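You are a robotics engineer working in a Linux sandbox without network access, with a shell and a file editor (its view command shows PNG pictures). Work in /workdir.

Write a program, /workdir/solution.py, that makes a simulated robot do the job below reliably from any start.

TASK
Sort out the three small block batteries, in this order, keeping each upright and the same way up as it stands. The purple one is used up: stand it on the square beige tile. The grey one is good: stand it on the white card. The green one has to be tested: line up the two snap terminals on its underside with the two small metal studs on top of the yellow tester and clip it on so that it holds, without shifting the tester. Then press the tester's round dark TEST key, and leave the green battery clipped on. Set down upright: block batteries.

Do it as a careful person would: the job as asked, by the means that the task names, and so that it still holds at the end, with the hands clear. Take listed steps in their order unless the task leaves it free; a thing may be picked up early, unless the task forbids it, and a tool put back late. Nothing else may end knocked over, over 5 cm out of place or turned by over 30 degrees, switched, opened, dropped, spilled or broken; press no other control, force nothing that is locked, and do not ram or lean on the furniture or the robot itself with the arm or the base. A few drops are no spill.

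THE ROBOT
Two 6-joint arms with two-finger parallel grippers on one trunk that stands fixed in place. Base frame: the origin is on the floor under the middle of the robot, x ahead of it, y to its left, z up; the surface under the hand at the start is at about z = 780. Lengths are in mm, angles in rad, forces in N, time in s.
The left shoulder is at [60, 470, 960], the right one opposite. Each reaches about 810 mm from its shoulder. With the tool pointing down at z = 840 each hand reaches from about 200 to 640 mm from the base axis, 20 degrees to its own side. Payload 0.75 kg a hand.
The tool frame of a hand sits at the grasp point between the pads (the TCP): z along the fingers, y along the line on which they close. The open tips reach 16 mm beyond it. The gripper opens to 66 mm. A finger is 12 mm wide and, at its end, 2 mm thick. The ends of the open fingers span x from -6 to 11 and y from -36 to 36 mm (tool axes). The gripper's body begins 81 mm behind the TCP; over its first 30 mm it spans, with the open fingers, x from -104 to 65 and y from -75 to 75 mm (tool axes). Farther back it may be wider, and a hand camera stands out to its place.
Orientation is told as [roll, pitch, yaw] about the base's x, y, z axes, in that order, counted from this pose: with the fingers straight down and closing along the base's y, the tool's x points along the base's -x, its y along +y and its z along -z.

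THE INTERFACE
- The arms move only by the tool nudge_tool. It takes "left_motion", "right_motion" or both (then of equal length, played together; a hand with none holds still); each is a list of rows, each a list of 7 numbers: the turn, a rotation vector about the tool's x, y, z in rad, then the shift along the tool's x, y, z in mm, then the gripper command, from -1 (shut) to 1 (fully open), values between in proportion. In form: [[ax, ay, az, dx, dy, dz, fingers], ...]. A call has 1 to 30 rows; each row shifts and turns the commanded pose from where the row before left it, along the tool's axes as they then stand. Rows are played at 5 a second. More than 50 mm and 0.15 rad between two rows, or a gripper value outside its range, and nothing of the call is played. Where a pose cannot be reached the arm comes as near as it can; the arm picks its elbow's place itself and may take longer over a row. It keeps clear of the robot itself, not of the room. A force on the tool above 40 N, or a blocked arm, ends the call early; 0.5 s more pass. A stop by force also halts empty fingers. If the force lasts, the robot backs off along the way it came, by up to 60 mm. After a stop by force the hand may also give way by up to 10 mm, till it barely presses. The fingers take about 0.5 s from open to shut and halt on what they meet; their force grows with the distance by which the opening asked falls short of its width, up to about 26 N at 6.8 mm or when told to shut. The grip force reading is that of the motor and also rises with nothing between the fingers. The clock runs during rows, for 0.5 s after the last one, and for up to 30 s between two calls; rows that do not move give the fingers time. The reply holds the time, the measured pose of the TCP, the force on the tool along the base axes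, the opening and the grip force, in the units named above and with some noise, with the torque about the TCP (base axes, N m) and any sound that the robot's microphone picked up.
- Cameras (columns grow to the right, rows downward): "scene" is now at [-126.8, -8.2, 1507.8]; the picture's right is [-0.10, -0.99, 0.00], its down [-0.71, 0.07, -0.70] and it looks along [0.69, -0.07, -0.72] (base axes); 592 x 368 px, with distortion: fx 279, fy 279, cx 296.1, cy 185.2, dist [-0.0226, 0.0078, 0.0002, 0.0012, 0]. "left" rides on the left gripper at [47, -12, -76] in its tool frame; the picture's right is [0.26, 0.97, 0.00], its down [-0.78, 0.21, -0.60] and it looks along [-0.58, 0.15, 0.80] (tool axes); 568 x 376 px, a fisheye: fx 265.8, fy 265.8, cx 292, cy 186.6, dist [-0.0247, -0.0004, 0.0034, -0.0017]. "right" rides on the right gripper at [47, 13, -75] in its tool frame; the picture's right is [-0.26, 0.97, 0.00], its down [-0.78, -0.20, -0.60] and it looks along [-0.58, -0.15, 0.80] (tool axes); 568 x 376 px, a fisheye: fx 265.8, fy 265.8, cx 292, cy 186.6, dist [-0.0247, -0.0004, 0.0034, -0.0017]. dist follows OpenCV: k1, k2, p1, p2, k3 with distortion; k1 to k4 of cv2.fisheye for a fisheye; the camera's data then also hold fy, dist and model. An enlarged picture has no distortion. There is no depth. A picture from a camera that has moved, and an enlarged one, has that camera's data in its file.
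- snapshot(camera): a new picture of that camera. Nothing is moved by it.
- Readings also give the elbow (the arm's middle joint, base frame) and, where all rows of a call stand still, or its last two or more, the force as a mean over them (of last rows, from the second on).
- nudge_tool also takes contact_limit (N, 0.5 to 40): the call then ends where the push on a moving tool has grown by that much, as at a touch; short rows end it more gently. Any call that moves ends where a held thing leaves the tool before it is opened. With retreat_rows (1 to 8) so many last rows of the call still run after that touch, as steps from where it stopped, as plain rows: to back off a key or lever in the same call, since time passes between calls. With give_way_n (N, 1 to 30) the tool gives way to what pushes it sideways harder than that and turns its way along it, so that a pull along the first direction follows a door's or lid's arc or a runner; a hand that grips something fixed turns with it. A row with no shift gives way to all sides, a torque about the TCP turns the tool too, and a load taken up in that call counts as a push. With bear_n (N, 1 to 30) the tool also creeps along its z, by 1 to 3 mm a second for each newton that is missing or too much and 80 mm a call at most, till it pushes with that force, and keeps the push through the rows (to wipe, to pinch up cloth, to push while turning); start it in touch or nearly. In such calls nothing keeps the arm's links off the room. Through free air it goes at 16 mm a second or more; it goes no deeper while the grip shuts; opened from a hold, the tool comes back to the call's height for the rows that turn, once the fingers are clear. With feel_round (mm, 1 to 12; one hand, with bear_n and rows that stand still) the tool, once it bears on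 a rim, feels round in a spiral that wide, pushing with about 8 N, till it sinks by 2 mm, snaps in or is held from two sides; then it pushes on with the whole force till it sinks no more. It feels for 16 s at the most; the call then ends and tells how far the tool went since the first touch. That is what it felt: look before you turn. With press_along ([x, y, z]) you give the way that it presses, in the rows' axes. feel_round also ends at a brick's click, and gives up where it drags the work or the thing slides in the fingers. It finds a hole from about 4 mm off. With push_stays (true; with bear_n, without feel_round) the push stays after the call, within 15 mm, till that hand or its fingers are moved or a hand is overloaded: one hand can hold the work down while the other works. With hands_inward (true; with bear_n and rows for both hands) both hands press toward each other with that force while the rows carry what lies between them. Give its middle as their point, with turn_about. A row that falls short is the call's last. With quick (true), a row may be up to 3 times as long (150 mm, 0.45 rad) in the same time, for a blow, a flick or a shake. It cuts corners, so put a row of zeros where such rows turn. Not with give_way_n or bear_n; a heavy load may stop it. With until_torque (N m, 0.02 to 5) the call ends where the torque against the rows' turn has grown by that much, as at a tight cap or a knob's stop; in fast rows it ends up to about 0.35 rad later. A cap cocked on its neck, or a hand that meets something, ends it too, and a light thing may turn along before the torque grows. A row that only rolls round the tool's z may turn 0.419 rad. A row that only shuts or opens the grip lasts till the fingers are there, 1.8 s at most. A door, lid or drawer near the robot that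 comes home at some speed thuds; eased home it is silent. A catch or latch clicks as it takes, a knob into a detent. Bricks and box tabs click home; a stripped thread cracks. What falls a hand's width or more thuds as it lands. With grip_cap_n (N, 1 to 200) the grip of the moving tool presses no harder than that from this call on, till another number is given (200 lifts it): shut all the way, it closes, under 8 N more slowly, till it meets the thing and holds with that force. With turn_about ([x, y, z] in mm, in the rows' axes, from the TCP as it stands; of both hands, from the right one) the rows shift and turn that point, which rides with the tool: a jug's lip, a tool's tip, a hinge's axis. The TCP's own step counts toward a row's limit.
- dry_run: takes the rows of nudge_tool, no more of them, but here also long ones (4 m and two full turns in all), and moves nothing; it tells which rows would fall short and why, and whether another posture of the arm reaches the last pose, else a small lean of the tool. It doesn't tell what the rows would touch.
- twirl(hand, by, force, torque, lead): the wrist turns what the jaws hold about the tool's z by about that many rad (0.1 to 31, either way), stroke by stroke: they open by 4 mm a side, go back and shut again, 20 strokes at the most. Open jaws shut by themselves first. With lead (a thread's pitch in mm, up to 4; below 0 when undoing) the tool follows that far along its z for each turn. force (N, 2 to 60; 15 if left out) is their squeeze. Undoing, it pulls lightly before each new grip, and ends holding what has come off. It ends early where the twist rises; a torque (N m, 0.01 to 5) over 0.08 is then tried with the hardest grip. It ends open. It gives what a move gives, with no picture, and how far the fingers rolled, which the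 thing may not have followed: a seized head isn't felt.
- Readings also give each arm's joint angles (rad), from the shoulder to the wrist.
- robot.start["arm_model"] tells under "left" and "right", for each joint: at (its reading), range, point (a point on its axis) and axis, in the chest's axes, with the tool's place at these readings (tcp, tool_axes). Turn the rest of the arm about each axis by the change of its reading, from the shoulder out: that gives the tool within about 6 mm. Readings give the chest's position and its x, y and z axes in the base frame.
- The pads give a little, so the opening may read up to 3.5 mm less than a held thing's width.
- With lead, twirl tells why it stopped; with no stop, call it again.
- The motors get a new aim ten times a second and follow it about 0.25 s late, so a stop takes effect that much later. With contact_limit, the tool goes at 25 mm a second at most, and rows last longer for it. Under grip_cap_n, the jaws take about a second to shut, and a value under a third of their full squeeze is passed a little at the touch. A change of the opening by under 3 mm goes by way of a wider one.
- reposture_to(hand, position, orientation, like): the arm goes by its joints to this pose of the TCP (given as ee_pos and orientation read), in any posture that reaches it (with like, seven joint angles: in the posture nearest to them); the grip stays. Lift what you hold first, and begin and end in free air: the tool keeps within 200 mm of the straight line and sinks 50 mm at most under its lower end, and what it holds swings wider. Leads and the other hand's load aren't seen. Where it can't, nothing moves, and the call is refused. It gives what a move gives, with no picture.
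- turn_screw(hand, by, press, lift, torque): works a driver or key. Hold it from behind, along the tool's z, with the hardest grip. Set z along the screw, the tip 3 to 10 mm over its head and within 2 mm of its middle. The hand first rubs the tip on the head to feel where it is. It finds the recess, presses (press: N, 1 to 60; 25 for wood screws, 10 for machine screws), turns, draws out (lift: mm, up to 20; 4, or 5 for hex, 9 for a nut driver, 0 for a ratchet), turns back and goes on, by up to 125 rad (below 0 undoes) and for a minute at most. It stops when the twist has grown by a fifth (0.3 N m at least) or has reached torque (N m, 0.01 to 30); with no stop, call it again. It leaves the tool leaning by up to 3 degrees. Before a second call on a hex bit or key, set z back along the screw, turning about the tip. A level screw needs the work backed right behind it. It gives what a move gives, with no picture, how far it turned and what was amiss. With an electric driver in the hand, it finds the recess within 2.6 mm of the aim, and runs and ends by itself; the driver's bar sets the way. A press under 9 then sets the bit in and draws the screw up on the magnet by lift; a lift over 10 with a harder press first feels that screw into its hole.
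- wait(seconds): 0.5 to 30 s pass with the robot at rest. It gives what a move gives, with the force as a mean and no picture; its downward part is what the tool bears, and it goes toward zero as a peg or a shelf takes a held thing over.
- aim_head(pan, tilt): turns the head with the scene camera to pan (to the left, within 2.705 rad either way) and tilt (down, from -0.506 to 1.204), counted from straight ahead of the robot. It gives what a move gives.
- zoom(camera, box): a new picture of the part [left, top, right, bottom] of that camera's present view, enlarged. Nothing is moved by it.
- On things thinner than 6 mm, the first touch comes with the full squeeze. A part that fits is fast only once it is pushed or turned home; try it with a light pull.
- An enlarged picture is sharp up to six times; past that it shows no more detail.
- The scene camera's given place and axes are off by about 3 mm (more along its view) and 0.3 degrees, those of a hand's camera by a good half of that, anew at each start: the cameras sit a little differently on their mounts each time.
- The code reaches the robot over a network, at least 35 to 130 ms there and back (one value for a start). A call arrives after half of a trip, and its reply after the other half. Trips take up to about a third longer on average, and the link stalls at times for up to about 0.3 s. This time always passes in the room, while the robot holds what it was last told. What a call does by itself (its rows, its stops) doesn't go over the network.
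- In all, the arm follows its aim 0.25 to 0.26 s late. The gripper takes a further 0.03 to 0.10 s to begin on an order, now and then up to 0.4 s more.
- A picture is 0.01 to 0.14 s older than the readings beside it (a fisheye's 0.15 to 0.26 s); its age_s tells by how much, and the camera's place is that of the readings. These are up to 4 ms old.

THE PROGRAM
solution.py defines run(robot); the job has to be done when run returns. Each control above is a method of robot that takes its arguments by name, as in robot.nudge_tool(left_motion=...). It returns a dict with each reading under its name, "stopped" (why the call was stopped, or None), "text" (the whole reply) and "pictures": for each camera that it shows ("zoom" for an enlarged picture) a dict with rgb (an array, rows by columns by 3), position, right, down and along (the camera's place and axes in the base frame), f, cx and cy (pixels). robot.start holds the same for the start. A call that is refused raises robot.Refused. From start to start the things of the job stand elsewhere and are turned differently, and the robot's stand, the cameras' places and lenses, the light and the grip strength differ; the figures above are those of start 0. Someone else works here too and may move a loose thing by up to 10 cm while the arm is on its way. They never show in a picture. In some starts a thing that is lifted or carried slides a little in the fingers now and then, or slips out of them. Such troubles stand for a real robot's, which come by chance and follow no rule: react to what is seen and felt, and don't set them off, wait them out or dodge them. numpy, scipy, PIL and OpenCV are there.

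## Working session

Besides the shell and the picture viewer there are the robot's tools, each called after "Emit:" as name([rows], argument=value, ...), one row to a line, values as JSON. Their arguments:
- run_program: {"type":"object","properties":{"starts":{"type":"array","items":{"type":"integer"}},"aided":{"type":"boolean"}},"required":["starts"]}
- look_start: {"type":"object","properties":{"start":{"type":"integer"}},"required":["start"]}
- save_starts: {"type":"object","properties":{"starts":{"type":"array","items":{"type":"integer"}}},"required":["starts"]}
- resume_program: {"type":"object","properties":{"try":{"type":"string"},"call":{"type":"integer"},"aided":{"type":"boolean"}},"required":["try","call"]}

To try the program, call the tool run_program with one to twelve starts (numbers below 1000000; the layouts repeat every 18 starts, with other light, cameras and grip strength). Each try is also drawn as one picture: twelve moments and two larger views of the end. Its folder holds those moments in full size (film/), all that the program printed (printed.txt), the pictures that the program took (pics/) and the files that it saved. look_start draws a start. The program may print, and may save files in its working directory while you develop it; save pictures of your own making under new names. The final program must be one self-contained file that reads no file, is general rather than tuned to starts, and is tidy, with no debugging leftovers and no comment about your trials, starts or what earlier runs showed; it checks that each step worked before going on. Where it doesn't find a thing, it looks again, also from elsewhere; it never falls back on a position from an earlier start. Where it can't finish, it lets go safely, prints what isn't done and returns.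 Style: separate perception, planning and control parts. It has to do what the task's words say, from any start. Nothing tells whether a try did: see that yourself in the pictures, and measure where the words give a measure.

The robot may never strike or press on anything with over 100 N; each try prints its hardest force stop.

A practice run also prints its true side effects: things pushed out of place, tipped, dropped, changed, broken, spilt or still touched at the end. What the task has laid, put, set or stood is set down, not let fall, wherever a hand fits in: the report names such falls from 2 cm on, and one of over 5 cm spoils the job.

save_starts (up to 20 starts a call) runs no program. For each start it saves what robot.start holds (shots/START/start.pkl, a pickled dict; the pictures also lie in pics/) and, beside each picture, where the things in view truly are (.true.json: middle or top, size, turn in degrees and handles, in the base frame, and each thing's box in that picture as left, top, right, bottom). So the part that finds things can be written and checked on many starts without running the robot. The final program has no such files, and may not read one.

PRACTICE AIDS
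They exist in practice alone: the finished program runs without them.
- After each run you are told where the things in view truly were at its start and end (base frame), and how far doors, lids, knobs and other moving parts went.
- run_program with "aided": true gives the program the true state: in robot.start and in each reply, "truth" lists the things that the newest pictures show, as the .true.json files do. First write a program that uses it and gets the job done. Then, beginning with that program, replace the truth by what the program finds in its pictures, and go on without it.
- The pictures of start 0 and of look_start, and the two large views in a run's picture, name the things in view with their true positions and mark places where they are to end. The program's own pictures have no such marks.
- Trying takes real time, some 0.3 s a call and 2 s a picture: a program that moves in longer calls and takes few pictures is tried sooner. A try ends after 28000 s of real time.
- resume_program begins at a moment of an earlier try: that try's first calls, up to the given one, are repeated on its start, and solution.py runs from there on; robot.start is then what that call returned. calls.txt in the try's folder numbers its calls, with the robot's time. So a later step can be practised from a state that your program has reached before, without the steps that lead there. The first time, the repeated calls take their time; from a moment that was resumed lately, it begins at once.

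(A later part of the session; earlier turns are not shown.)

```bash
cd /workdir && wc solution.py; ls src; sed -n 1,420p solution.py
```

```text
 1482  8221 70551 solution.py
a_geom.py
b_picture.py
c_shapes.py
d_fit.py
dev_collect.py
dev_exp1.py
dev_exp2.py
dev_fault.py
dev_lift.py
dev_log.py
e_hand.py
f_find.py
g_eyes.py
k_kin.py
l_plan.py
p_arm.py
t_job.py
"""Sorts three block batteries: purple onto the tile, grey onto the card, green onto the tester, then TEST.

Parts: geometry, perception (pictures to poses), planning (poses to grasps and ways),
control (the arms), and the job that strings them together.
Lengths are in mm and angles in rad; a pose is a 4 x 4 matrix.
"""
from dataclasses import dataclass, field, replace
from itertools import product
from typing import Callable

import cv2
import numpy as np
from scipy.spatial.transform import Rotation

# ======================================================================================
# Geometry
# ======================================================================================

UP = np.array([0.0, 0.0, 1.0])
TOOL_DOWN = np.diag([-1.0, 1.0, -1.0])


def make_pose(rotation=None, position=(0.0, 0.0, 0.0)):
    pose = np.eye(4)
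    if rotation is not None:
        pose[:3, :3] = rotation
    pose[:3, 3] = position
    return pose


def turn(vector):
    return Rotation.from_rotvec(vector).as_matrix()


def turn_between(start, end):
    """The rotation vector, in base axes, from one pose's axes to another's."""
    return Rotation.from_matrix(end[:3, :3] @ start[:3, :3].T).as_rotvec()


def difference(start, end):
    return np.r_[end[:3, 3] - start[:3, 3], turn_between(start, end)]


def displaced(pose, step):
    """The pose shifted by step[:3] and turned about its own origin by step[3:], in base axes."""
    return make_pose(turn(step[3:]) @ pose[:3, :3], pose[:3, 3] + step[:3])


def shifted(pose, shift):
    return make_pose(pose[:3, :3], pose[:3, 3] + shift)


def transform(pose, points):
    return np.asarray(points, float) @ pose[:3, :3].T + pose[:3, 3]


def inverse(pose):
    return make_pose(pose[:3, :3].T, -pose[:3, :3].T @ pose[:3, 3])


def level_pose(position, yaw):
    return make_pose(turn(UP * yaw), position)


def is_upright(pose):
    return pose[2, 2] > 0.7


def faces(pose, eye):
    """How squarely the pose's x axis points at the eye, from -1 to 1."""
    return float(unit(eye - pose[:3, 3]) @ pose[:3, 0])


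def wrap(angle, period=2 * np.pi):
    return (angle + period / 2) % period - period / 2


def tool_pose(position, orientation):
    return make_pose(Rotation.from_euler("xyz", orientation).as_matrix() @ TOOL_DOWN, position)


def tool_angles(pose):
    return Rotation.from_matrix(pose[:3, :3] @ TOOL_DOWN).as_euler("xyz")


def flat_distance(a, b):
    return float(np.hypot(a[0] - b[0], a[1] - b[1]))


def along_sight(eye, point, height):
    """Where the line from the eye through the point has this height."""
    return eye + (point - eye) * (height - eye[2]) / (point[2] - eye[2])


def unit(vectors):
    return vectors / np.maximum(np.linalg.norm(vectors, axis=-1, keepdims=True), 1e-9)


# ======================================================================================
# Perception: cameras
# ======================================================================================


class Picture:
    """A picture with its camera's model and the camera's pose as the robot tells it."""

    def __init__(self, data):
        self.rgb = np.asarray(data["rgb"], np.float32)
        self.height, self.width = self.rgb.shape[:2]
        axes = np.array([data["right"], data["down"], data["along"]], float).T
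        self.camera = make_pose(Rotation.from_matrix(axes).as_matrix(), data["position"])
        self.focal = np.array([data["f"], data.get("fy", data["f"])], float)
        self.centre = np.array([data["cx"], data["cy"]], float)
        self.model = data.get("model")
        self.dist = data.get("dist")
        self.hidden = np.zeros((self.height, self.width), np.uint8)

    @property
    def eye(self):
        return self.camera[:3, 3]

    def carry(self, motion):
        self.camera = motion @ self.camera

    def _distort(self, plane):
        squared = (plane ** 2).sum(-1, keepdims=True)
        if self.model == "fisheye":
            radius = np.sqrt(squared) + 1e-9
            angle = np.arctan(radius)
            bent = angle * (1 + sum(k * angle ** (2 * i + 2) for i, k in enumerate(self.dist)))
            return plane * bent / radius
        if self.model == "radial":
            k1, k2, p1, p2, k3 = self.dist
            a, b = plane[..., :1], plane[..., 1:]
            skew = np.concatenate([2 * p1 * a * b + p2 * (squared + 2 * a * a),
                                   2 * p2 * a * b + p1 * (squared + 2 * b * b)], -1)
            return plane * (1 + k1 * squared + k2 * squared ** 2 + k3 * squared ** 3) + skew
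        return plane

    def project(self, points):
        local = (np.asarray(points, float) - self.eye) @ self.camera[:3, :3]
        return self._distort(local[..., :2] / np.maximum(local[..., 2:], 1.0)) * self.focal + self.centre

    def ray(self, pixels):
        wanted = (np.asarray(pixels, float) - self.centre) / self.focal
        plane = wanted.copy()
        for _ in range(25 if self.model else 0):
            plane += wanted - self._distort(plane)
        return unit(np.concatenate([plane, np.ones_like(plane[..., :1])], -1)) @ self.camera[:3, :3].T

    def at_height(self, pixels, height):
        rays = self.ray(pixels)
        return self.eye + rays * (height - self.eye[2]) / rays[..., 2:]

    def pixels_per_mm(self, point):
        sideways = self.camera[:3, 0]
        return float(np.linalg.norm(self.project(point + sideways) - self.project(point)))

    def shows(self, pixels, margin=2):
        inside = ((pixels[..., 0] >= margin) & (pixels[..., 0] <= self.width - 1 - margin)
                  & (pixels[..., 1] >= margin) & (pixels[..., 1] <= self.height - 1 - margin))
        columns = np.clip(pixels[..., 0], 0, self.width - 1).astype(int)
        rows = np.clip(pixels[..., 1], 0, self.height - 1).astype(int)
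        return inside & (self.hidden[rows, columns] == 0)

    def silhouette(self, points):
        """The mask of the convex hull of these points."""
        mask = np.zeros((self.height, self.width), np.uint8)
        pixels = np.clip(self.project(points), -20000, 20000)
        cv2.fillConvexPoly(mask, cv2.convexHull(np.round(pixels).astype(np.int32)), 1)
        return mask

    def hide(self, points):
        self.hidden |= self.silhouette(points)

    def erase_print(self, near, stroke=2.2):
        """Takes out bright strokes, such as lettering and scratches, of up to this width (mm) at a point."""
        size = int(stroke * self.pixels_per_mm(near) / 2) * 2 + 1
        brush = cv2.getStructuringElement(cv2.MORPH_ELLIPSE, (size, size))
        self.rgb = cv2.morphologyEx(cv2.GaussianBlur(self.rgb, (0, 0), 0.8), cv2.MORPH_OPEN, brush)

    def box_round(self, points, margin=0.0):
        pixels = self.project(points)
        low = np.maximum(pixels.min(0) - margin, 0)
        high = np.minimum(pixels.max(0) + margin, [self.width, self.height])
        return [float(v) for v in (*low, *high)]


def sample(image, pixels):
    pixels = pixels.astype(np.float32)
    return cv2.remap(image, pixels[..., 0], pixels[..., 1], cv2.INTER_LINEAR, borderMode=cv2.BORDER_REPLICATE)


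# ======================================================================================
# Perception: what the things look like
# ======================================================================================

TABLE = 780.0
BATTERY_SIZE = np.array([16.6, 25.6, 45.4])
TESTER_SIZE = np.array([90.0, 110.0, 26.0])
TESTER_TOP = TESTER_SIZE[2] / 2
SOCKET = np.array([-25.0, -30.0, TESTER_TOP])
STUD_PITCH = 12.8
KEY = np.array([22.0, 22.0, TESTER_TOP + 2.0])
# A battery's z runs from its terminals to its top, and its x points out of the printed face.
# The lines of print: from and to where along z, and how white they are.
PRINT_LINES = ((-9.6, -4.5, 0.8), (-2.1, 4.4, 0.5), (7.4, 10.5, 0.8))
UPRIGHT = np.eye(3)
ON_BACK = turn([0.0, -np.pi / 2, 0.0])
ON_SIDES = turn([np.pi / 2, 0.0, 0.0]), turn([-np.pi / 2, 0.0, 0.0])
CUBE = np.array([[i, j, k] for i in (-1, 1) for j in (-1, 1) for k in (-1, 1)], float)

BRIGHTNESS = (1 / 3, 1 / 3, 1 / 3)
GREENNESS = (-1.0, 1.0, 0.0)
PURPLENESS = (0.0, -1.0, 1.0)
YELLOWNESS = (1.0, 0.0, -1.0)


@dataclass
class Edge:
    """Points on an edge, in the thing's own axes, and the step that the picture shows across it."""
    points: np.ndarray
    tangents: np.ndarray
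    outward: np.ndarray
    tint: tuple
    sign: int               # 1: more of the tint inside; -1: more outside; 0: either
    doubt: float            # how far the picture's edge may lie from the modelled one, in mm

    def thinned(self, every):
        keep = slice(every // 2, None, every)
        return replace(self, points=self.points[keep], tangents=self.tangents[keep], outward=self.outward[keep])


def straight_edge(start, end, outward, tint, sign, doubt):
    count = int(np.clip(np.linalg.norm(end - start) / 1.2, 8, 30))
    points = start + np.linspace(0.06, 0.94, count)[:, None] * (end - start)
    return Edge(points, np.tile(unit(end - start), (count, 1)), np.tile(outward, (count, 1)), tint, sign, doubt)


def round_edge(centre, radius, tint, sign, doubt):
    angles = np.arange(20) * np.pi / 10
    outward = np.stack([np.cos(angles), np.sin(angles), 0 * angles], 1)
    return Edge(centre + radius * outward, np.cross(UP, outward), outward, tint, sign, doubt)


def rectangle_edges(centre, size, tint, sign, doubt):
    corners = centre + np.array([[-1, -1, 0], [1, -1, 0], [1, 1, 0], [-1, 1, 0]]) * [size[0] / 2, size[1] / 2, 0]
    return [straight_edge(a, b, np.cross(unit(b - a), UP), tint, sign, doubt)
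            for a, b in zip(corners, np.roll(corners, -1, 0))]


@dataclass(eq=False)
class Block:
    """A box with rounded edges; its origin is its middle."""
    name: str
    size: np.ndarray
    rounding: float
    tint: tuple
    sign: int
    doubt: float
    period: float = np.pi
    markings: list = field(default_factory=list)
    attitudes: tuple = (UPRIGHT,)       # the ways it may rest that look different
    shows_top: bool = False
    gloss: float = 0.0                  # a face seen more flatly than this (rad) only mirrors its surroundings

    def corners(self, pose, margin=0.0):
        return transform(pose, CUBE * (self.size / 2 + margin))

    def extent(self, pose, direction=UP):
        return float(np.abs(direction @ pose[:3, :3]) @ self.size)

    def resting(self, place, attitude, yaws, floor=TABLE):
        """Its poses at a place in this attitude, one for each yaw."""
        position = [place[0], place[1], floor + self.extent(attitude) / 2]
        return [make_pose(turn(UP * yaw) @ attitude, position) for yaw in yaws]

    def edges(self, pose, eye):
        """The outline as seen from the eye, the rim of the upper face and the markings."""
        eye, up = transform(inverse(pose), eye), pose[2, :3]
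        core, axes, found = self.size / 2 - self.rounding, np.eye(3), []
        for along in np.flatnonzero(core > 4.0):
            i, j = (along + 1) % 3, (along + 2) % 3
            for first, second in ((a * axes[i], b * axes[j]) for a in (-1, 1) for b in (-1, 1)):
                middle = first * core[i] + second * core[j]
                ends = middle - axes[along] * core[along], middle + axes[along] * core[along]
                a, b = (eye - middle) @ first, (eye - middle) @ second
                spread = np.arccos(min(self.rounding / np.hypot(a, b), 1.0)) - self.gloss
                for angle in wrap(np.arctan2(b, a) + np.array([-spread, spread])):
                    if 0 <= angle <= np.pi / 2:
                        normal = np.cos(angle) * first + np.sin(angle) * second
                        found.append(straight_edge(*(end + self.rounding * normal for end in ends), normal,
                                                   self.tint, self.sign, self.doubt))
                if self.shows_top and min(a, b) > 0.15 * np.hypot(a, b) and max(first @ up, second @ up) > 0.8:
                    outward = unit(second - first) * np.sign((first - second) @ up)
                    found.append(straight_edge(*(end + self.rounding * unit(first + second) for end in ends),
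                                               outward, BRIGHTNESS, 0, 0.5))
        return found + self.markings


class Plate(Block):
    """A flat thing, of which only the upper face stands out."""

    def edges(self, pose, eye):
        return rectangle_edges(UP * self.size[2] / 2, self.size[:2], self.tint, self.sign, self.doubt)


def tester_markings():
    """The display's rim, the studs, the screws and the key."""
    marks = rectangle_edges(np.array([-18.0, 22.0, TESTER_TOP]), (24.0, 50.0), YELLOWNESS, -1, 0.08)
    for side in (-1, 1):
        marks.append(round_edge(SOCKET + [0, side * STUD_PITCH / 2, 0], 3.2, YELLOWNESS, -1, 0.04))
        marks.append(round_edge(np.array([side * 38.0, 47.3, TESTER_TOP]), 1.9, YELLOWNESS, -1, 0.2))
    marks.append(round_edge(KEY - 1.5 * UP, 9.0, YELLOWNESS, -1, 0.3))
    return marks


def battery_block(colour, tint, sign, doubt):
    return Block(f"{colour} battery", BATTERY_SIZE, 1.5, tint, sign, doubt,
                 attitudes=(UPRIGHT, ON_BACK, ON_SIDES[0]), shows_top=True, gloss=0.15)


PURPLE = battery_block("purple", PURPLENESS, 1, 0.1)
GREY = battery_block("grey", BRIGHTNESS, 0, 0.15)
GREEN = battery_block("green", GREENNESS, 1, 0.1)
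TILE = Plate("tile", np.array([100.0, 100.0, 8.0]), 0.0, BRIGHTNESS, 1, 0.3, period=np.pi / 2)
CARD = Plate("card", np.array([105.0, 74.0, 0.6]), 0.0, BRIGHTNESS, 1, 0.3)
TESTER = Block("tester", TESTER_SIZE, 5.9, YELLOWNESS, 1, 0.3, period=2 * np.pi, markings=tester_markings())
BATTERIES = (PURPLE, GREY, GREEN)
THINGS = (TILE, CARD, TESTER, *BATTERIES)


# ======================================================================================
# Perception: fitting a shape's edges to a picture
# ======================================================================================

FAINTEST_STEP = 6.0


@dataclass
class Fit:
    pose: np.ndarray
    support: float          # the share of the edges in view that the picture bears out
    weakest: float          # the same share for the least borne out edge
    in_view: float          # the share of the edges that is in view
    merit: float            # the length of edge that the picture shows, less what it lacks, in px


class Trace:
    """A shape's edges at a pose, laid into a picture."""

    def __init__(self, picture, shape, pose, every=1):
        edges = [edge.thinned(every) for edge in shape.edges(pose, picture.eye)]
        self.edge = np.concatenate([np.full(len(e.points), k) for k, e in enumerate(edges)])
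        self.local = np.vstack([e.points for e in edges])
        self.tints = np.array([e.tint for e in edges], np.float32)[self.edge]
        self.signs = np.array([e.sign for e in edges])[self.edge]
        self.doubts = np.array([e.doubt * np.sqrt(len(e.points)) for e in edges])[self.edge]
        self.pixels = picture.project(transform(pose, self.local))
        ahead, aside = (picture.project(transform(pose, self.local + 0.1 * np.vstack(ways))) - self.pixels
                        for ways in ([e.tangents for e in edges], [e.outward for e in edges]))
        spacings = np.array([np.linalg.norm(e.points[1] - e.points[0]) for e in edges])[self.edge]
        self.lengths = spacings * np.linalg.norm(ahead, axis=1) / 0.1
        self.tangents = unit(ahead)
        self.normals = self.tangents[:, ::-1] * [1, -1]
        self.normals *= np.where((self.normals * aside).sum(1) < 0, -1, 1)[:, None]
        self.scales = np.linalg.norm(picture.project(transform(pose, self.local) + picture.camera[:3, 0])
                                     - self.pixels, axis=1)

    def steps(self, falls):
        """How high a step each point makes of colour falls (point, place, colour), going outward."""
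        signs = self.signs[:, None]
        return np.where(signs == 0, np.sqrt((falls ** 2).mean(-1)), np.einsum("nsc,nc->ns", falls, self.tints) * signs)


def nearest_steps(picture, trace, reach):
    """For each point, how far outward the picture's edge lies (px), and how high its step is."""
    span = int(np.clip(np.ceil(reach * np.median(trace.scales)), 2, 45))
    places = np.arange(-span - 5, span + 6)
    lines = trace.pixels[:, None] + places[:, None] * trace.normals[:, None]
    colours = sum(sample(picture.rgb, lines + k * trace.tangents[:, None]) for k in (-1.5, 0, 1.5)) / 3
    kernel = np.arange(-4, 5) * np.exp(-0.5 * (np.arange(-4, 5) / max(1.3, 0.25 * np.median(trace.scales))) ** 2)
    falls = -cv2.filter2D(colours, -1, (kernel / kernel[5:].sum())[None])[:, 4:-4]
    steps, places = trace.steps(falls), places[4:-4]
    inner = steps[:, 1:-1]
    peaks = (inner >= steps[:, :-2]) & (inner >= steps[:, 2:]) & picture.shows(lines[:, 5:-5])
    merit = np.where(peaks, np.sqrt(np.maximum(inner, 0)) * np.exp(-0.7 * (places[1:-1] / span) ** 2), 0)
    best, rows = merit.argmax(1) + 1, np.arange(len(steps))
    before, top, after = (steps[rows, best + k] for k in (-1, 0, 1))
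    fine = np.clip(0.5 * (before - after) / np.minimum(before - 2 * top + after, -1e-6), -0.5, 0.5)
    return places[best] + fine, np.where(merit.max(1) > 0, top, 0.0)


def fit_shape(picture, shape, pose, freedom, reaches, expected=None):
    """Moves the pose till the shape's edges lie on the picture's.

    The columns of freedom are the ways it may move (shift and turn in base axes), each as long as
    the pose is uncertain that way round the expected one. reaches: how far each round looks, in mm.
    """
    expected = pose if expected is None else expected
    amounts = np.linalg.lstsq(freedom, difference(expected, pose), rcond=None)[0]
    for reach in reaches:
        trace = Trace(picture, shape, displaced(expected, freedom @ amounts))
        offsets, steps = nearest_steps(picture, trace, reach)
        targets = trace.pixels + offsets[:, None] * trace.normals
        usable = picture.shows(trace.pixels) & (steps > FAINTEST_STEP)

        def misses(values):
            pixels = picture.project(transform(displaced(expected, freedom @ values), trace.local))
            return ((pixels - targets) * trace.normals).sum(1)

        for tolerance in (0.6, 0.35, 0.2):
            miss = misses(amounts)
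            slopes = np.stack([(misses(amounts + 1e-4 * way) - miss) / 1e-4 for way in np.eye(len(amounts))], 1)
            weights = usable * np.tanh(steps / 20) / ((trace.doubts * trace.scales) ** 2 + 0.5)
            weights = weights / (1 + (miss / np.maximum(tolerance * reach * trace.scales, 0.7)) ** 2) ** 2
            normal = slopes.T @ (slopes * weights[:, None]) + np.eye(len(amounts))
            amounts = amounts - np.linalg.solve(normal, slopes.T @ (weights * miss) + amounts)
    return judge(picture, shape, displaced(expected, freedom @ amounts))
```

```bash
cd /workdir && sed -n 420,900p solution.py
```

```text
def judge(picture, shape, pose):
    trace = Trace(picture, shape, pose)
    tolerance = 0.3 + 0.012 * shape.size.max()
    offsets, steps = nearest_steps(picture, trace, 1.4 * tolerance)
    seen = picture.shows(trace.pixels)
    steps = steps * (np.abs(offsets) < np.maximum(tolerance * trace.scales, 1.3))
    good = seen & (steps > FAINTEST_STEP)
    seen_count, good_count = np.bincount(trace.edge, seen), np.bincount(trace.edge, good)
    shares = good_count[seen_count >= 4] / seen_count[seen_count >= 4]
    return Fit(pose, good.sum() / max(seen.sum(), 1), shares.min() if len(shares) else 0.0, seen.mean(),
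               (seen * trace.lengths) @ evidence(steps))


def evidence(steps):
    """How much steps of this height speak for an edge, or against it."""
    return steps / (steps + 1.5 * FAINTEST_STEP) - 0.3


class EdgeMap:
    """A picture's slopes, smoothed over blur (mm) at a point, for trying a shape at many places at once."""

    def __init__(self, picture, near, blur):
        scale = picture.pixels_per_mm(near)
        self.picture = picture
        self.shrink = min(1.0, 1.6 / (scale * blur))
        small = cv2.resize(picture.rgb, None, fx=self.shrink, fy=self.shrink, interpolation=cv2.INTER_AREA)
        sigma = max(blur * scale * self.shrink, 0.8)
        smooth = cv2.GaussianBlur(small, (0, 0), sigma)
        self.slopes = [slope * np.float32(2.5 * sigma) for slope in np.gradient(smooth, axis=(1, 0))]
        self.step = sigma / self.shrink / scale

    def best_shift(self, shape, pose, ways, reach):
        """The best score of the shape when shifted by up to reach (mm) along two ways, and its pose there."""
        trace = Trace(self.picture, shape, pose, every=3)
        line = np.arange(-np.ceil(reach / self.step), np.ceil(reach / self.step) + 1) * self.step
        shifts = np.stack(np.meshgrid(line, line), -1).reshape(-1, 2) @ ways
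        pixels = self.picture.project(transform(pose, trace.local)[:, None] + shifts).astype(np.float32)
        across, down = (sample(slope, (pixels + 0.5) * self.shrink - 0.5) for slope in self.slopes)
        outward, askew = (trace.steps(-across * way[:, :1, None] - down * way[:, 1:, None])
                          for way in (trace.normals.astype(np.float32), trace.tangents.astype(np.float32)))
        scores = trace.lengths @ (self.picture.shows(pixels) * evidence(np.maximum(outward - np.abs(askew), 0)))
        return float(scores.max()), shifted(pose, shifts[scores.argmax()])

    def best_of(self, shape, poses, ways, reach, count=1):
        tried = [self.best_shift(shape, pose, ways, reach) for pose in poses]
        return [pose for _, pose in sorted(tried, key=lambda entry: -entry[0])[:count]]


def search_on_table(edge_map, shape, poses, reach):
    """Fits the best of these poses, each let slide by reach (mm) at its own height."""
    pose, = edge_map.best_of(shape, poses, np.eye(3)[:2], reach)
    far = 0.05 * shape.size.max()
    freedom = np.eye(6)[:, [0, 1, 5]] * [20.0, 20.0, 0.5]
    return fit_shape(edge_map.picture, shape, pose, freedom, (far, 0.6 * far, 1.2, 0.8))


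def search_in_space(picture, shape, expected, reach, doubt):
    """Fits a shape within reach (mm) of where it is expected, when the camera's place is in doubt (mm)."""
    blur = 0.025 * shape.size.max()
    sight = unit(expected[:3, 3] - picture.eye)
    across = unit(np.cross(sight, picture.camera[:3, 1]))
    poses = [displaced(expected, np.r_[sight * depth * max(doubt, 4.0), sight * spin * doubt / 140])
             for depth in (-1.2, -0.6, 0, 0.6, 1.2) for spin in (-1, 0, 1)]
    poses = EdgeMap(picture, expected[:3, 3], blur).best_of(shape, poses, [across, np.cross(sight, across)], reach, 4)
    freedom = np.diag([doubt] * 3 + [doubt / 140] * 3)
    fits = [fit_shape(picture, shape, pose, freedom, (2.5 * blur, 2 * blur, 1.3 * blur, 1.0, 0.6, 0.5), expected)
            for pose in poses]
    return max(fits, key=lambda fit: fit.merit)


def search_between_pads(picture, shape, expected, tool):
    """Fits a held battery, which can only have slid along the pads and swung about their line."""
    def fitted(pose, shift, angle):
        freedom = np.kron(np.eye(2), tool[:3, :3]) @ np.diag([shift, 0.6, shift, 0.012, angle, 0.012])
        return fit_shape(picture, shape, pose, freedom, (1.5, 1.0, 0.6, 0.5))

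    unmoved = fitted(expected, 0.6, 0.015)
    swings = np.arange(-0.8, 0.81, 0.05)
    poses = [displaced(expected, np.r_[14.0 * tool[:3, 2], swing * tool[:3, 1]]) for swing in swings]
    poses = EdgeMap(picture, expected[:3, 3], 0.9).best_of(shape, poses, tool[:3, [0, 2]].T, 18.0, 5)
    moved = max((fitted(pose, 2.5, 0.06) for pose in poses), key=lambda fit: fit.merit)
    return moved if moved.merit > 1.25 * unmoved.merit else unmoved

# ======================================================================================
# The gripper's shape
# ======================================================================================

FULL_GAP = 66.0
TIP = 16.0
# Sections of a finger: z, half its width, and how far its two faces lie outside the pad's plane.
FINGER_SECTIONS = np.array([(-62.0, 24.0, 5.0, 23.0), (-45.0, 27.0, 4.0, 23.0), (-30.0, 21.0, 2.5, 20.0),
                            (TIP, 6.0, 0.0, 2.0)])


def finger_points(gap, side, margin=0.0, spacing=6.0):
    """Points, in tool axes, on one finger."""
    depths = np.arange(TIP, FINGER_SECTIONS[0, 0], -spacing)
    halves, inner, outer = (np.interp(depths, FINGER_SECTIONS[:, 0], column) for column in FINGER_SECTIONS.T[1:])
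    return np.vstack([np.stack([x * (halves + margin), side * (gap / 2 + y), depths + margin], 1)
                      for x in (-1, 0, 1) for y in (inner, outer + margin)])


def hand_points(gap):
    """Points, in tool axes, on the fingers, the camera and the front of the gripper's body."""
    body = [[x, y, -81.0] for x in np.linspace(-104, 65, 14) for y in np.linspace(-75, 75, 13)]
    camera = [[x, y, z] for x, z in ((35.0, -72.0), (50.0, -68.0), (68.0, -68.0)) for y in np.linspace(-36, 36, 7)]
    return np.vstack([finger_points(gap, -1), finger_points(gap, 1), body, camera])


def squared(held):
    """The pose in the tool's frame that a battery takes when the fingers shut on it."""
    across = held[:3, np.abs(held[1, :3]).argmax()]
    return make_pose(turn(np.cross(across * np.sign(across[1]), [0, 1, 0])) @ held[:3, :3], held[:3, 3] * [1, 0, 1])

# ======================================================================================
# Perception: finding things on the table
# ======================================================================================


def balanced(picture):
    """The picture's colours, with the mat, which fills most of it, made a middle grey."""
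    pixels = picture.rgb[::3, ::3].reshape(-1, 3)
    drab = np.ptp(pixels, axis=1) < 0.3 * pixels.max(1) + 5
    return picture.rgb * (90.0 / np.maximum(np.median(pixels[drab] if drab.any() else pixels, axis=0), 1.0))


def colour_mask(shape, colours):
    """Where balanced colours could be this thing's."""
    red, green, blue = np.moveaxis(colours, -1, 0)
    brightness, spread = colours.mean(-1), np.ptp(colours, axis=-1)
    if shape is PURPLE:
        return (blue - green > 0.12 * brightness + 5) & (red > green)
    if shape is GREEN:
        return (green - red > 0.12 * brightness + 5) & (green > blue)
    if shape is TESTER:
        return (red - blue > 0.35 * brightness) & (green - blue > 0.25 * brightness)
    if shape is GREY:
        return (brightness > 110) & (spread < 0.22 * brightness)
    return (brightness > 140) & (spread < 0.35 * brightness)


def on_bench(places):
    return (places[..., 0] > 130) & (places[..., 0] < 700) & (places[..., 1] > -640) & (places[..., 1] < 500)


def likely_places(picture, colours, shape, scale):
    """Where on the bench patches have the thing's colour and about its size, the most compact first."""
    mask = colour_mask(shape, colours)
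    if shape is GREY:
        brightness = np.clip(colours.mean(-1), 0, 255).astype(np.uint8)
        around = cv2.medianBlur(brightness, min(int(22 * scale) * 2 + 1, 151))
        mask = (cv2.absdiff(brightness, around) > 24) & (np.ptp(colours, axis=-1) < 0.25 * brightness + 4)
    width = shape.size[:2].min() * scale
    density, wider = (cv2.GaussianBlur(mask.astype(np.float32), (0, 0), share * width) for share in (0.28, 1.0))
    peaks = (density > 0.4) & (density == cv2.dilate(density, np.ones((int(0.5 * width) * 2 + 1,) * 2, np.uint8)))
    rows, columns = np.nonzero(peaks)
    order = np.argsort((wider - density)[rows, columns])
    places = picture.at_height(np.stack([columns, rows], 1)[order], TABLE + 0.65 * shape.size[2])
    chosen = []
    for place in places[on_bench(places)]:
        if all(flat_distance(place, other) > 14 for other in chosen):
            chosen.append(place)
    return chosen[:20]


def colour_share(picture, colours, shape, pose):
    """The share of the thing's upper face that shows its colour."""
    axis = int(np.abs(pose[2, :3]).argmax())
    grid = np.stack(np.meshgrid(*[np.linspace(-0.38, 0.38, 7)] * 2), -1)
    face = np.insert(grid, axis, 0.5 * np.sign(pose[2, axis]), axis=-1) * shape.size
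    pixels = picture.project(transform(pose, face))
    seen = picture.shows(pixels)
    return float(colour_mask(shape, sample(colours, pixels))[seen].mean()) if seen.any() else 0.0


def candidates(picture, shape):
    """The poses on the table that the thing could have in a wide picture, each with a score."""
    colours = balanced(picture)
    middle = picture.at_height([picture.width / 2, picture.height / 2], TABLE)
    edge_map = EdgeMap(picture, middle, max(0.025 * shape.size.max(), 1.3))
    yaws = np.arange(0, shape.period - 0.01, np.radians(15 if shape in BATTERIES else 7.5))
    found = []
    for place in likely_places(picture, colours, shape, picture.pixels_per_mm(middle)):
        for attitude in shape.attitudes:
            spot = along_sight(picture.eye, place, TABLE + 0.65 * shape.extent(attitude))
            fit = search_on_table(edge_map, shape, shape.resting(spot, attitude, yaws), 20.0)
            if fit.in_view > 0.7 and colour_share(picture, colours, shape, fit.pose) > 0.5:
                found.append((fit.support + 0.3 * fit.weakest + 0.2 * fit.in_view, fit.pose))
    return found


def confirm(picture, shape, pose, reach):
    """The thing's pose in a close picture, if it is there in any attitude, within reach (mm) of this pose."""
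    edge_map, colours = EdgeMap(picture, pose[:3, 3], 0.02 * shape.size.max()), balanced(picture)
    floor, yaws = pose[2, 3] - shape.extent(pose) / 2, np.arange(0, shape.period - 0.01, np.radians(7.5))
    fits = []
    for attitude in shape.attitudes:
        spot = along_sight(picture.eye, pose[:3, 3], floor + shape.extent(attitude) / 2)
        fit = search_on_table(edge_map, shape, shape.resting(spot, attitude, yaws, floor), reach)
        if (fit.support > (0.62 if shape in (PURPLE, GREEN) else 0.8 if shape is GREY else 0.74) and fit.in_view > 0.45
                and colour_share(picture, colours, shape, fit.pose) > 0.5):
            fits.append(fit)
    if not fits:
        return None
    pose = max(fits, key=lambda fit: fit.merit).pose
    return pose if is_upright(pose) else by_its_print(picture, pose)


def by_its_print(picture, pose):
    """A lying battery's pose, turned to agree with its print, or with the print away from the eye if none shows."""
    end_over, face_over = (make_pose(turn(np.pi * axis)) for axis in np.eye(3)[[0, 2]])
    pose = pose if faces(pose, picture.eye) > 0 else pose @ face_over
    across, along = np.meshgrid(np.linspace(-9.0, 9.0, 30), np.linspace(-15.0, 15.0, 61))
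    face = np.stack([np.full_like(along, BATTERY_SIZE[0] / 2), across, along], -1)
    whites = sample(picture.rgb, picture.project(transform(pose, face))).min(-1).mean(1)

    def match(places):
        expected = sum(white * ((low < places) & (places < high)) for low, high, white in PRINT_LINES)
        return np.corrcoef(expected, whites + 1e-3 * places)[0, 1]

    right, wrong = (max(match(way * along[:, 0] + shift) for shift in np.linspace(-1.5, 1.5, 7)) for way in (1, -1))
    if max(right, wrong) < 0.7 or abs(right - wrong) < 0.1:
        return pose @ face_over
    return pose if right > wrong else pose @ end_over


# ======================================================================================
# Perception: looking through the robot's cameras
# ======================================================================================


def covers(shape, pose, point, margin=0.0):
    """Whether the point lies over the thing's upper face, by at least the margin."""
    return bool((np.abs(transform(inverse(pose), point)[:2]) < shape.size[:2] / 2 - margin).all())


def on_its_base(pose, eye, world):
    """A battery's pose, found as if on the table, brought along the line of sight onto what it stands on."""
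    for base in (TESTER, TILE, CARD):
        if base in world:
            raised = along_sight(eye, pose[:3, 3], pose[2, 3] + base.size[2])
            if covers(base, world[base], raised):
                return make_pose(pose[:3, :3], raised)
    return pose


def hide_batteries_before(picture, shape, pose, world):
    for other in BATTERIES:
        if other is not shape and other in world:
            ahead = flat_distance(picture.eye, pose[:3, 3]) - flat_distance(picture.eye, world[other][:3, 3])
            if shape not in BATTERIES or ahead > 0:
                picture.hide(other.corners(world[other], 1.0))


class Eyes:
    """Takes pictures and turns them into poses. The scene camera's frame counts as the true one."""

    PAN, TILT = -0.12, 0.92
    BENCH = [np.array([415.0, y, TABLE + 23]) + CUBE * [185, 170, 23] for y in (230.0, -70.0, -370.0)]

    def __init__(self, robot):
        self.robot = robot
        self.scene = None
        self.mounts = {}            # a picture of each hand's camera, posed in the tool's frame

    def face_table(self, pan=0.0):
        self.robot.aim_head(pan=self.PAN + pan, tilt=self.TILT)
        self.scene = Picture(self.robot.snapshot(camera="scene")["pictures"]["scene"])

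    def _enlarged(self, points, arm=None):
        """An enlarged picture round these points, from the scene camera or else the arm's."""
        if arm is None:
            return Picture(self.robot.zoom(camera="scene", box=self.scene.box_round(points))["pictures"]["zoom"])
        if arm.side not in self.mounts:
            self.mounts[arm.side] = Picture(self.robot.snapshot(camera=arm.side)["pictures"][arm.side])
            self.mounts[arm.side].carry(inverse(arm.reading))
        mount = self.mounts[arm.side]
        box = mount.box_round(transform(inverse(arm.pose), points))
        picture = Picture(self.robot.zoom(camera=arm.side, box=box)["pictures"]["zoom"])
        picture.carry(arm.pose @ inverse(arm.reading))
        for side in (-1, 1):
            if not arm.holds or side * mount.eye[1] > 0:
                picture.hide(transform(arm.pose, finger_points(arm.gap, side, margin=0.5 if arm.holds else 1.5)))
        return picture

    def _close_up(self, shape, pose, reach, world, arm=None):
        """The thing's pose, if it is within reach (mm) of this one."""
        room = [shape.size.max() / 2 + reach + 8] * 2 + [shape.size[2] / 2]
        picture = self._enlarged(pose[:3, 3] + CUBE * room, arm)
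        hide_batteries_before(picture, shape, pose, world)
        return confirm(picture, shape, pose, reach)

    def search(self, shapes, regions, world, arm=None):
        """The world with those of these things added that are found in the regions."""
        world, pictures = dict(world), [self._enlarged(region, arm) for region in regions if shapes]
        for shape in shapes:
            tried = [entry for picture in pictures for entry in candidates(picture, shape)]
            for _, guess in sorted(tried, key=lambda entry: -entry[0])[:4]:
                guess = on_its_base(guess, pictures[0].eye, world) if shape in BATTERIES else guess
                pose = self._close_up(shape, guess, 15.0, world, arm)
                if pose is not None:
                    world[shape] = pose
                    break
        return world

    def survey(self, known):
        """The poses of the things in the scene camera's view; each is first looked for where it was."""
        poses = {shape: self._close_up(shape, pose, 12.0, known) for shape, pose in known.items()}
        world = {shape: pose for shape, pose in poses.items() if pose is not None}
        return self.search([shape for shape in THINGS if shape not in world], self.BENCH, world)

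    def from_hand(self, arm, shape, pose, reach, doubt, in_front=()):
        """The thing's pose in the tool's frame, if the hand's camera sees it about where it should be.

        in_front: the poses of batteries that may hide some of it.
        """
        picture = self._enlarged(shape.corners(pose, max(0.7 * reach, 6.0) if shape in BATTERIES else 0.0), arm)
        if shape in BATTERIES:
            picture.erase_print(pose[:3, 3])
        else:
            for side in (-1, 1):
                picture.hide(transform(arm.pose, finger_points(arm.gap, side, margin=1.5)))
        for battery in in_front:
            picture.hide(GREEN.corners(battery, 1.5))
        fit = search_in_space(picture, shape, pose, reach, doubt)
        return inverse(arm.pose) @ fit.pose if fit.support > 0.62 and fit.in_view > 0.15 else None

    def in_hand(self, arm, shape, held):
        """The pose of a held battery in the tool's frame, if it can be made out."""
        expected = arm.pose @ held
        picture = self._enlarged(shape.corners(expected, 10.0), arm)
        picture.erase_print(expected[:3, 3])
        fit = search_between_pads(picture, shape, expected, arm.pose)
        return inverse(arm.pose) @ fit.pose if fit.support > 0.5 else None

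# ======================================================================================
# Planning: the arm's kinematics
# ======================================================================================

MOVING_JOINTS = [0, 1, 3, 4, 5, 6]


class Kinematics:
    def __init__(self, model, chest):
        self.zero = np.array(model["at"])[MOVING_JOINTS]
        self.limits = np.array(model["range"])[MOVING_JOINTS]
        self.points = transform(chest, np.array(model["point"])[MOVING_JOINTS])
        self.axes = unit(np.array(model["axis"])[MOVING_JOINTS]) @ chest[:3, :3].T
        self.tool = chest @ make_pose(Rotation.from_matrix(np.array(model["tool_axes"]).T).as_matrix(), model["tcp"])
        self.shoulder, elbow, wrist = self.points[[1, 2, 4]]
        self.stretch = np.linalg.norm(elbow - self.shoulder) + np.linalg.norm(wrist - elbow)
        self.wrist_in_tool = transform(inverse(self.tool), wrist)

    def forward(self, joints):
        """The tool's pose and the Jacobian (shift, then turn, in base axes)."""
        chain, axes, points = np.eye(4), [], []
        for axis, point, change in zip(self.axes, self.points, joints - self.zero):
            axes.append(chain[:3, :3] @ axis)
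            points.append(transform(chain, point))
            rotation = turn(axis * change)
            chain = chain @ make_pose(rotation, point - rotation @ point)
        pose = chain @ self.tool
        return pose, np.vstack([np.cross(axes, pose[:3, 3] - np.array(points)).T, np.array(axes).T])

    def solve(self, pose, joints):
        """The joint angles near these that give the pose."""
        joints = np.array(joints, float)
        for _ in range(30):
            reached, jacobian = self.forward(joints)
            step = np.linalg.lstsq(jacobian, difference(reached, pose), rcond=None)[0]
            joints += step * min(1.0, 0.3 / max(np.abs(step).max(), 1e-9))
            if np.abs(step).max() < 1e-6:
                break
        return joints

    def spare_reach(self, pose):
        return float(self.stretch - np.linalg.norm(transform(pose, self.wrist_in_tool) - self.shoulder))

    def wrist_angles(self, pose):
        """The forearm's roll, the wrist's bend and the tool's roll."""
        reach = transform(pose, self.wrist_in_tool) - self.shoulder
        slope = np.arccos(min(np.linalg.norm(reach) / self.stretch, 1.0)) - np.arcsin(unit(reach)[2])
        forearm = turn(UP * np.arctan2(reach[1], reach[0])) @ turn([0.0, slope, 0.0])
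        x, y, z = (forearm.T @ pose[:3, :3]).T
        return np.arctan2(z[1], -z[2]), np.arccos(np.clip(z[0], -1.0, 1.0)), np.arctan2(y[0], -x[0])

    def bearing(self, position):
        return float(np.arctan2(position[1] - self.shoulder[1], position[0] - self.shoulder[0]))

    def angles(self, pose):
        """Roll, pitch and yaw, the yaw counted so that the wrist does not pass its stop."""
        angles = tool_angles(pose)
        bearing = self.bearing(pose[:3, 3])
        angles[2] = bearing + wrap(angles[2] - bearing)
        return angles

    def within_reach(self, pose, spare=6.0):
        lack = spare - self.spare_reach(pose)
        if lack <= 0:
            return pose
        return shifted(pose, lack * unit(self.shoulder - transform(pose, self.wrist_in_tool)))

    def line(self, start, end, step, turn_step=0.12):
        """Poses along the straight way, the first one step from the start."""
        first, last = self.angles(start), self.angles(end)
        shift = end[:3, 3] - start[:3, 3]
        count = int(max(1, np.ceil(np.linalg.norm(shift) / step), np.ceil(np.linalg.norm(last - first) / turn_step)))
        return [self.within_reach(tool_pose(start[:3, 3] + shift * k / count, first + (last - first) * k / count))
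                for k in range(1, count + 1)]


# ======================================================================================
# Planning: grasps and room for the hand
# ======================================================================================

GRASP_HEIGHTS = {5.0: 0.0, 9.0: 3.0, 14.0: 7.0}         # of the TCP over a battery's middle, and what it costs
LEANS = np.radians([0, 10, 18, 26, 34])
TIPPING_LEAN = np.radians(46)                           # from here the hand can turn a quarter over
YAWS = np.radians(np.arange(0, 360, 20))
HOVER = 58.0
CARRY_ROOM = 22.0
IMPOSSIBLE = 1e3


@dataclass
class Grasp:
    battery: Block
    held: np.ndarray            # its pose in the tool's frame
    width: float
    gap: float                  # the opening with which the fingers go round it
    origin: np.ndarray          # its pose when taken
    goal: np.ndarray            # its pose when set down

    def will_last(self, tool, goal):
        """Whether more than the very tips of the fingers are on the battery, or else the goal is near."""
        return (distance_to(self.battery, self.held, [[0.0, 0.0, TIP - 12.0]]) <= 0
                or flat_distance(tool[:3, 3], goal[:3, 3]) < 70)


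def distance_to(shape, pose, points):
    outside = np.abs(transform(inverse(pose), points)) - shape.size / 2
    return float((np.linalg.norm(np.maximum(outside, 0), axis=1) + np.minimum(outside.max(1), 0)).min())


def clearance(points, others):
    return min((distance_to(shape, pose, points) for shape, pose in others.items()), default=np.inf)


def battery_points():
    grid = np.stack(np.meshgrid(*[np.linspace(-0.5, 0.5, 3)] * 3), -1).reshape(-1, 3)
    return grid * BATTERY_SIZE


def posture_cost(kin, tool):
    """How ill a tool pose suits the arm, there and with the hand raised."""
    spare = min(kin.spare_reach(tool), kin.spare_reach(shifted(tool, UP * HOVER)))
    twist = abs(kin.angles(tool)[2] - kin.bearing(tool[:3, 3]))
    swivel, bend, roll = kin.wrist_angles(tool)
    crook = np.sin(bend) * np.hypot(np.sin(swivel), max(np.cos(swivel), 0))     # a straight wrist has to spin round
    barred = spare < 10 or max(twist, abs(swivel), abs(roll)) > 2.6 or bend > 2.1 or crook < 0.3
    return IMPOSSIBLE * barred + 0.004 * max(55 - spare, 0) ** 2 + twist ** 2 + 80 * max(0.55 - crook, 0) ** 2


def room_cost(tool, gap, others):
    """How cramped the hand is. The fingers may come nearer to what is under them than to what is beside them."""
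    points = transform(tool, hand_points(gap))
    room = min(clearance(points + UP * 4.0, others), points[:, 2].min() + 4.0 - TABLE)
    return IMPOSSIBLE * (room < 1) + 0.08 * max(16 - room, 0) ** 2


def plan_setting(kin, tool, held, gap, goals, others):
    """The cost and the best of these goal poses for a battery that the tool holds."""
    options = [(np.inf, None)]
    for goal in goals:
        place = goal @ inverse(held)
        if place[2, 2] < -0.3:
            twist = abs(kin.angles(place)[2] - kin.angles(tool)[2])
            options.append((posture_cost(kin, place) + room_cost(place, gap, others) + 0.3 * twist, goal))
    return min(options, key=lambda option: option[0])
```

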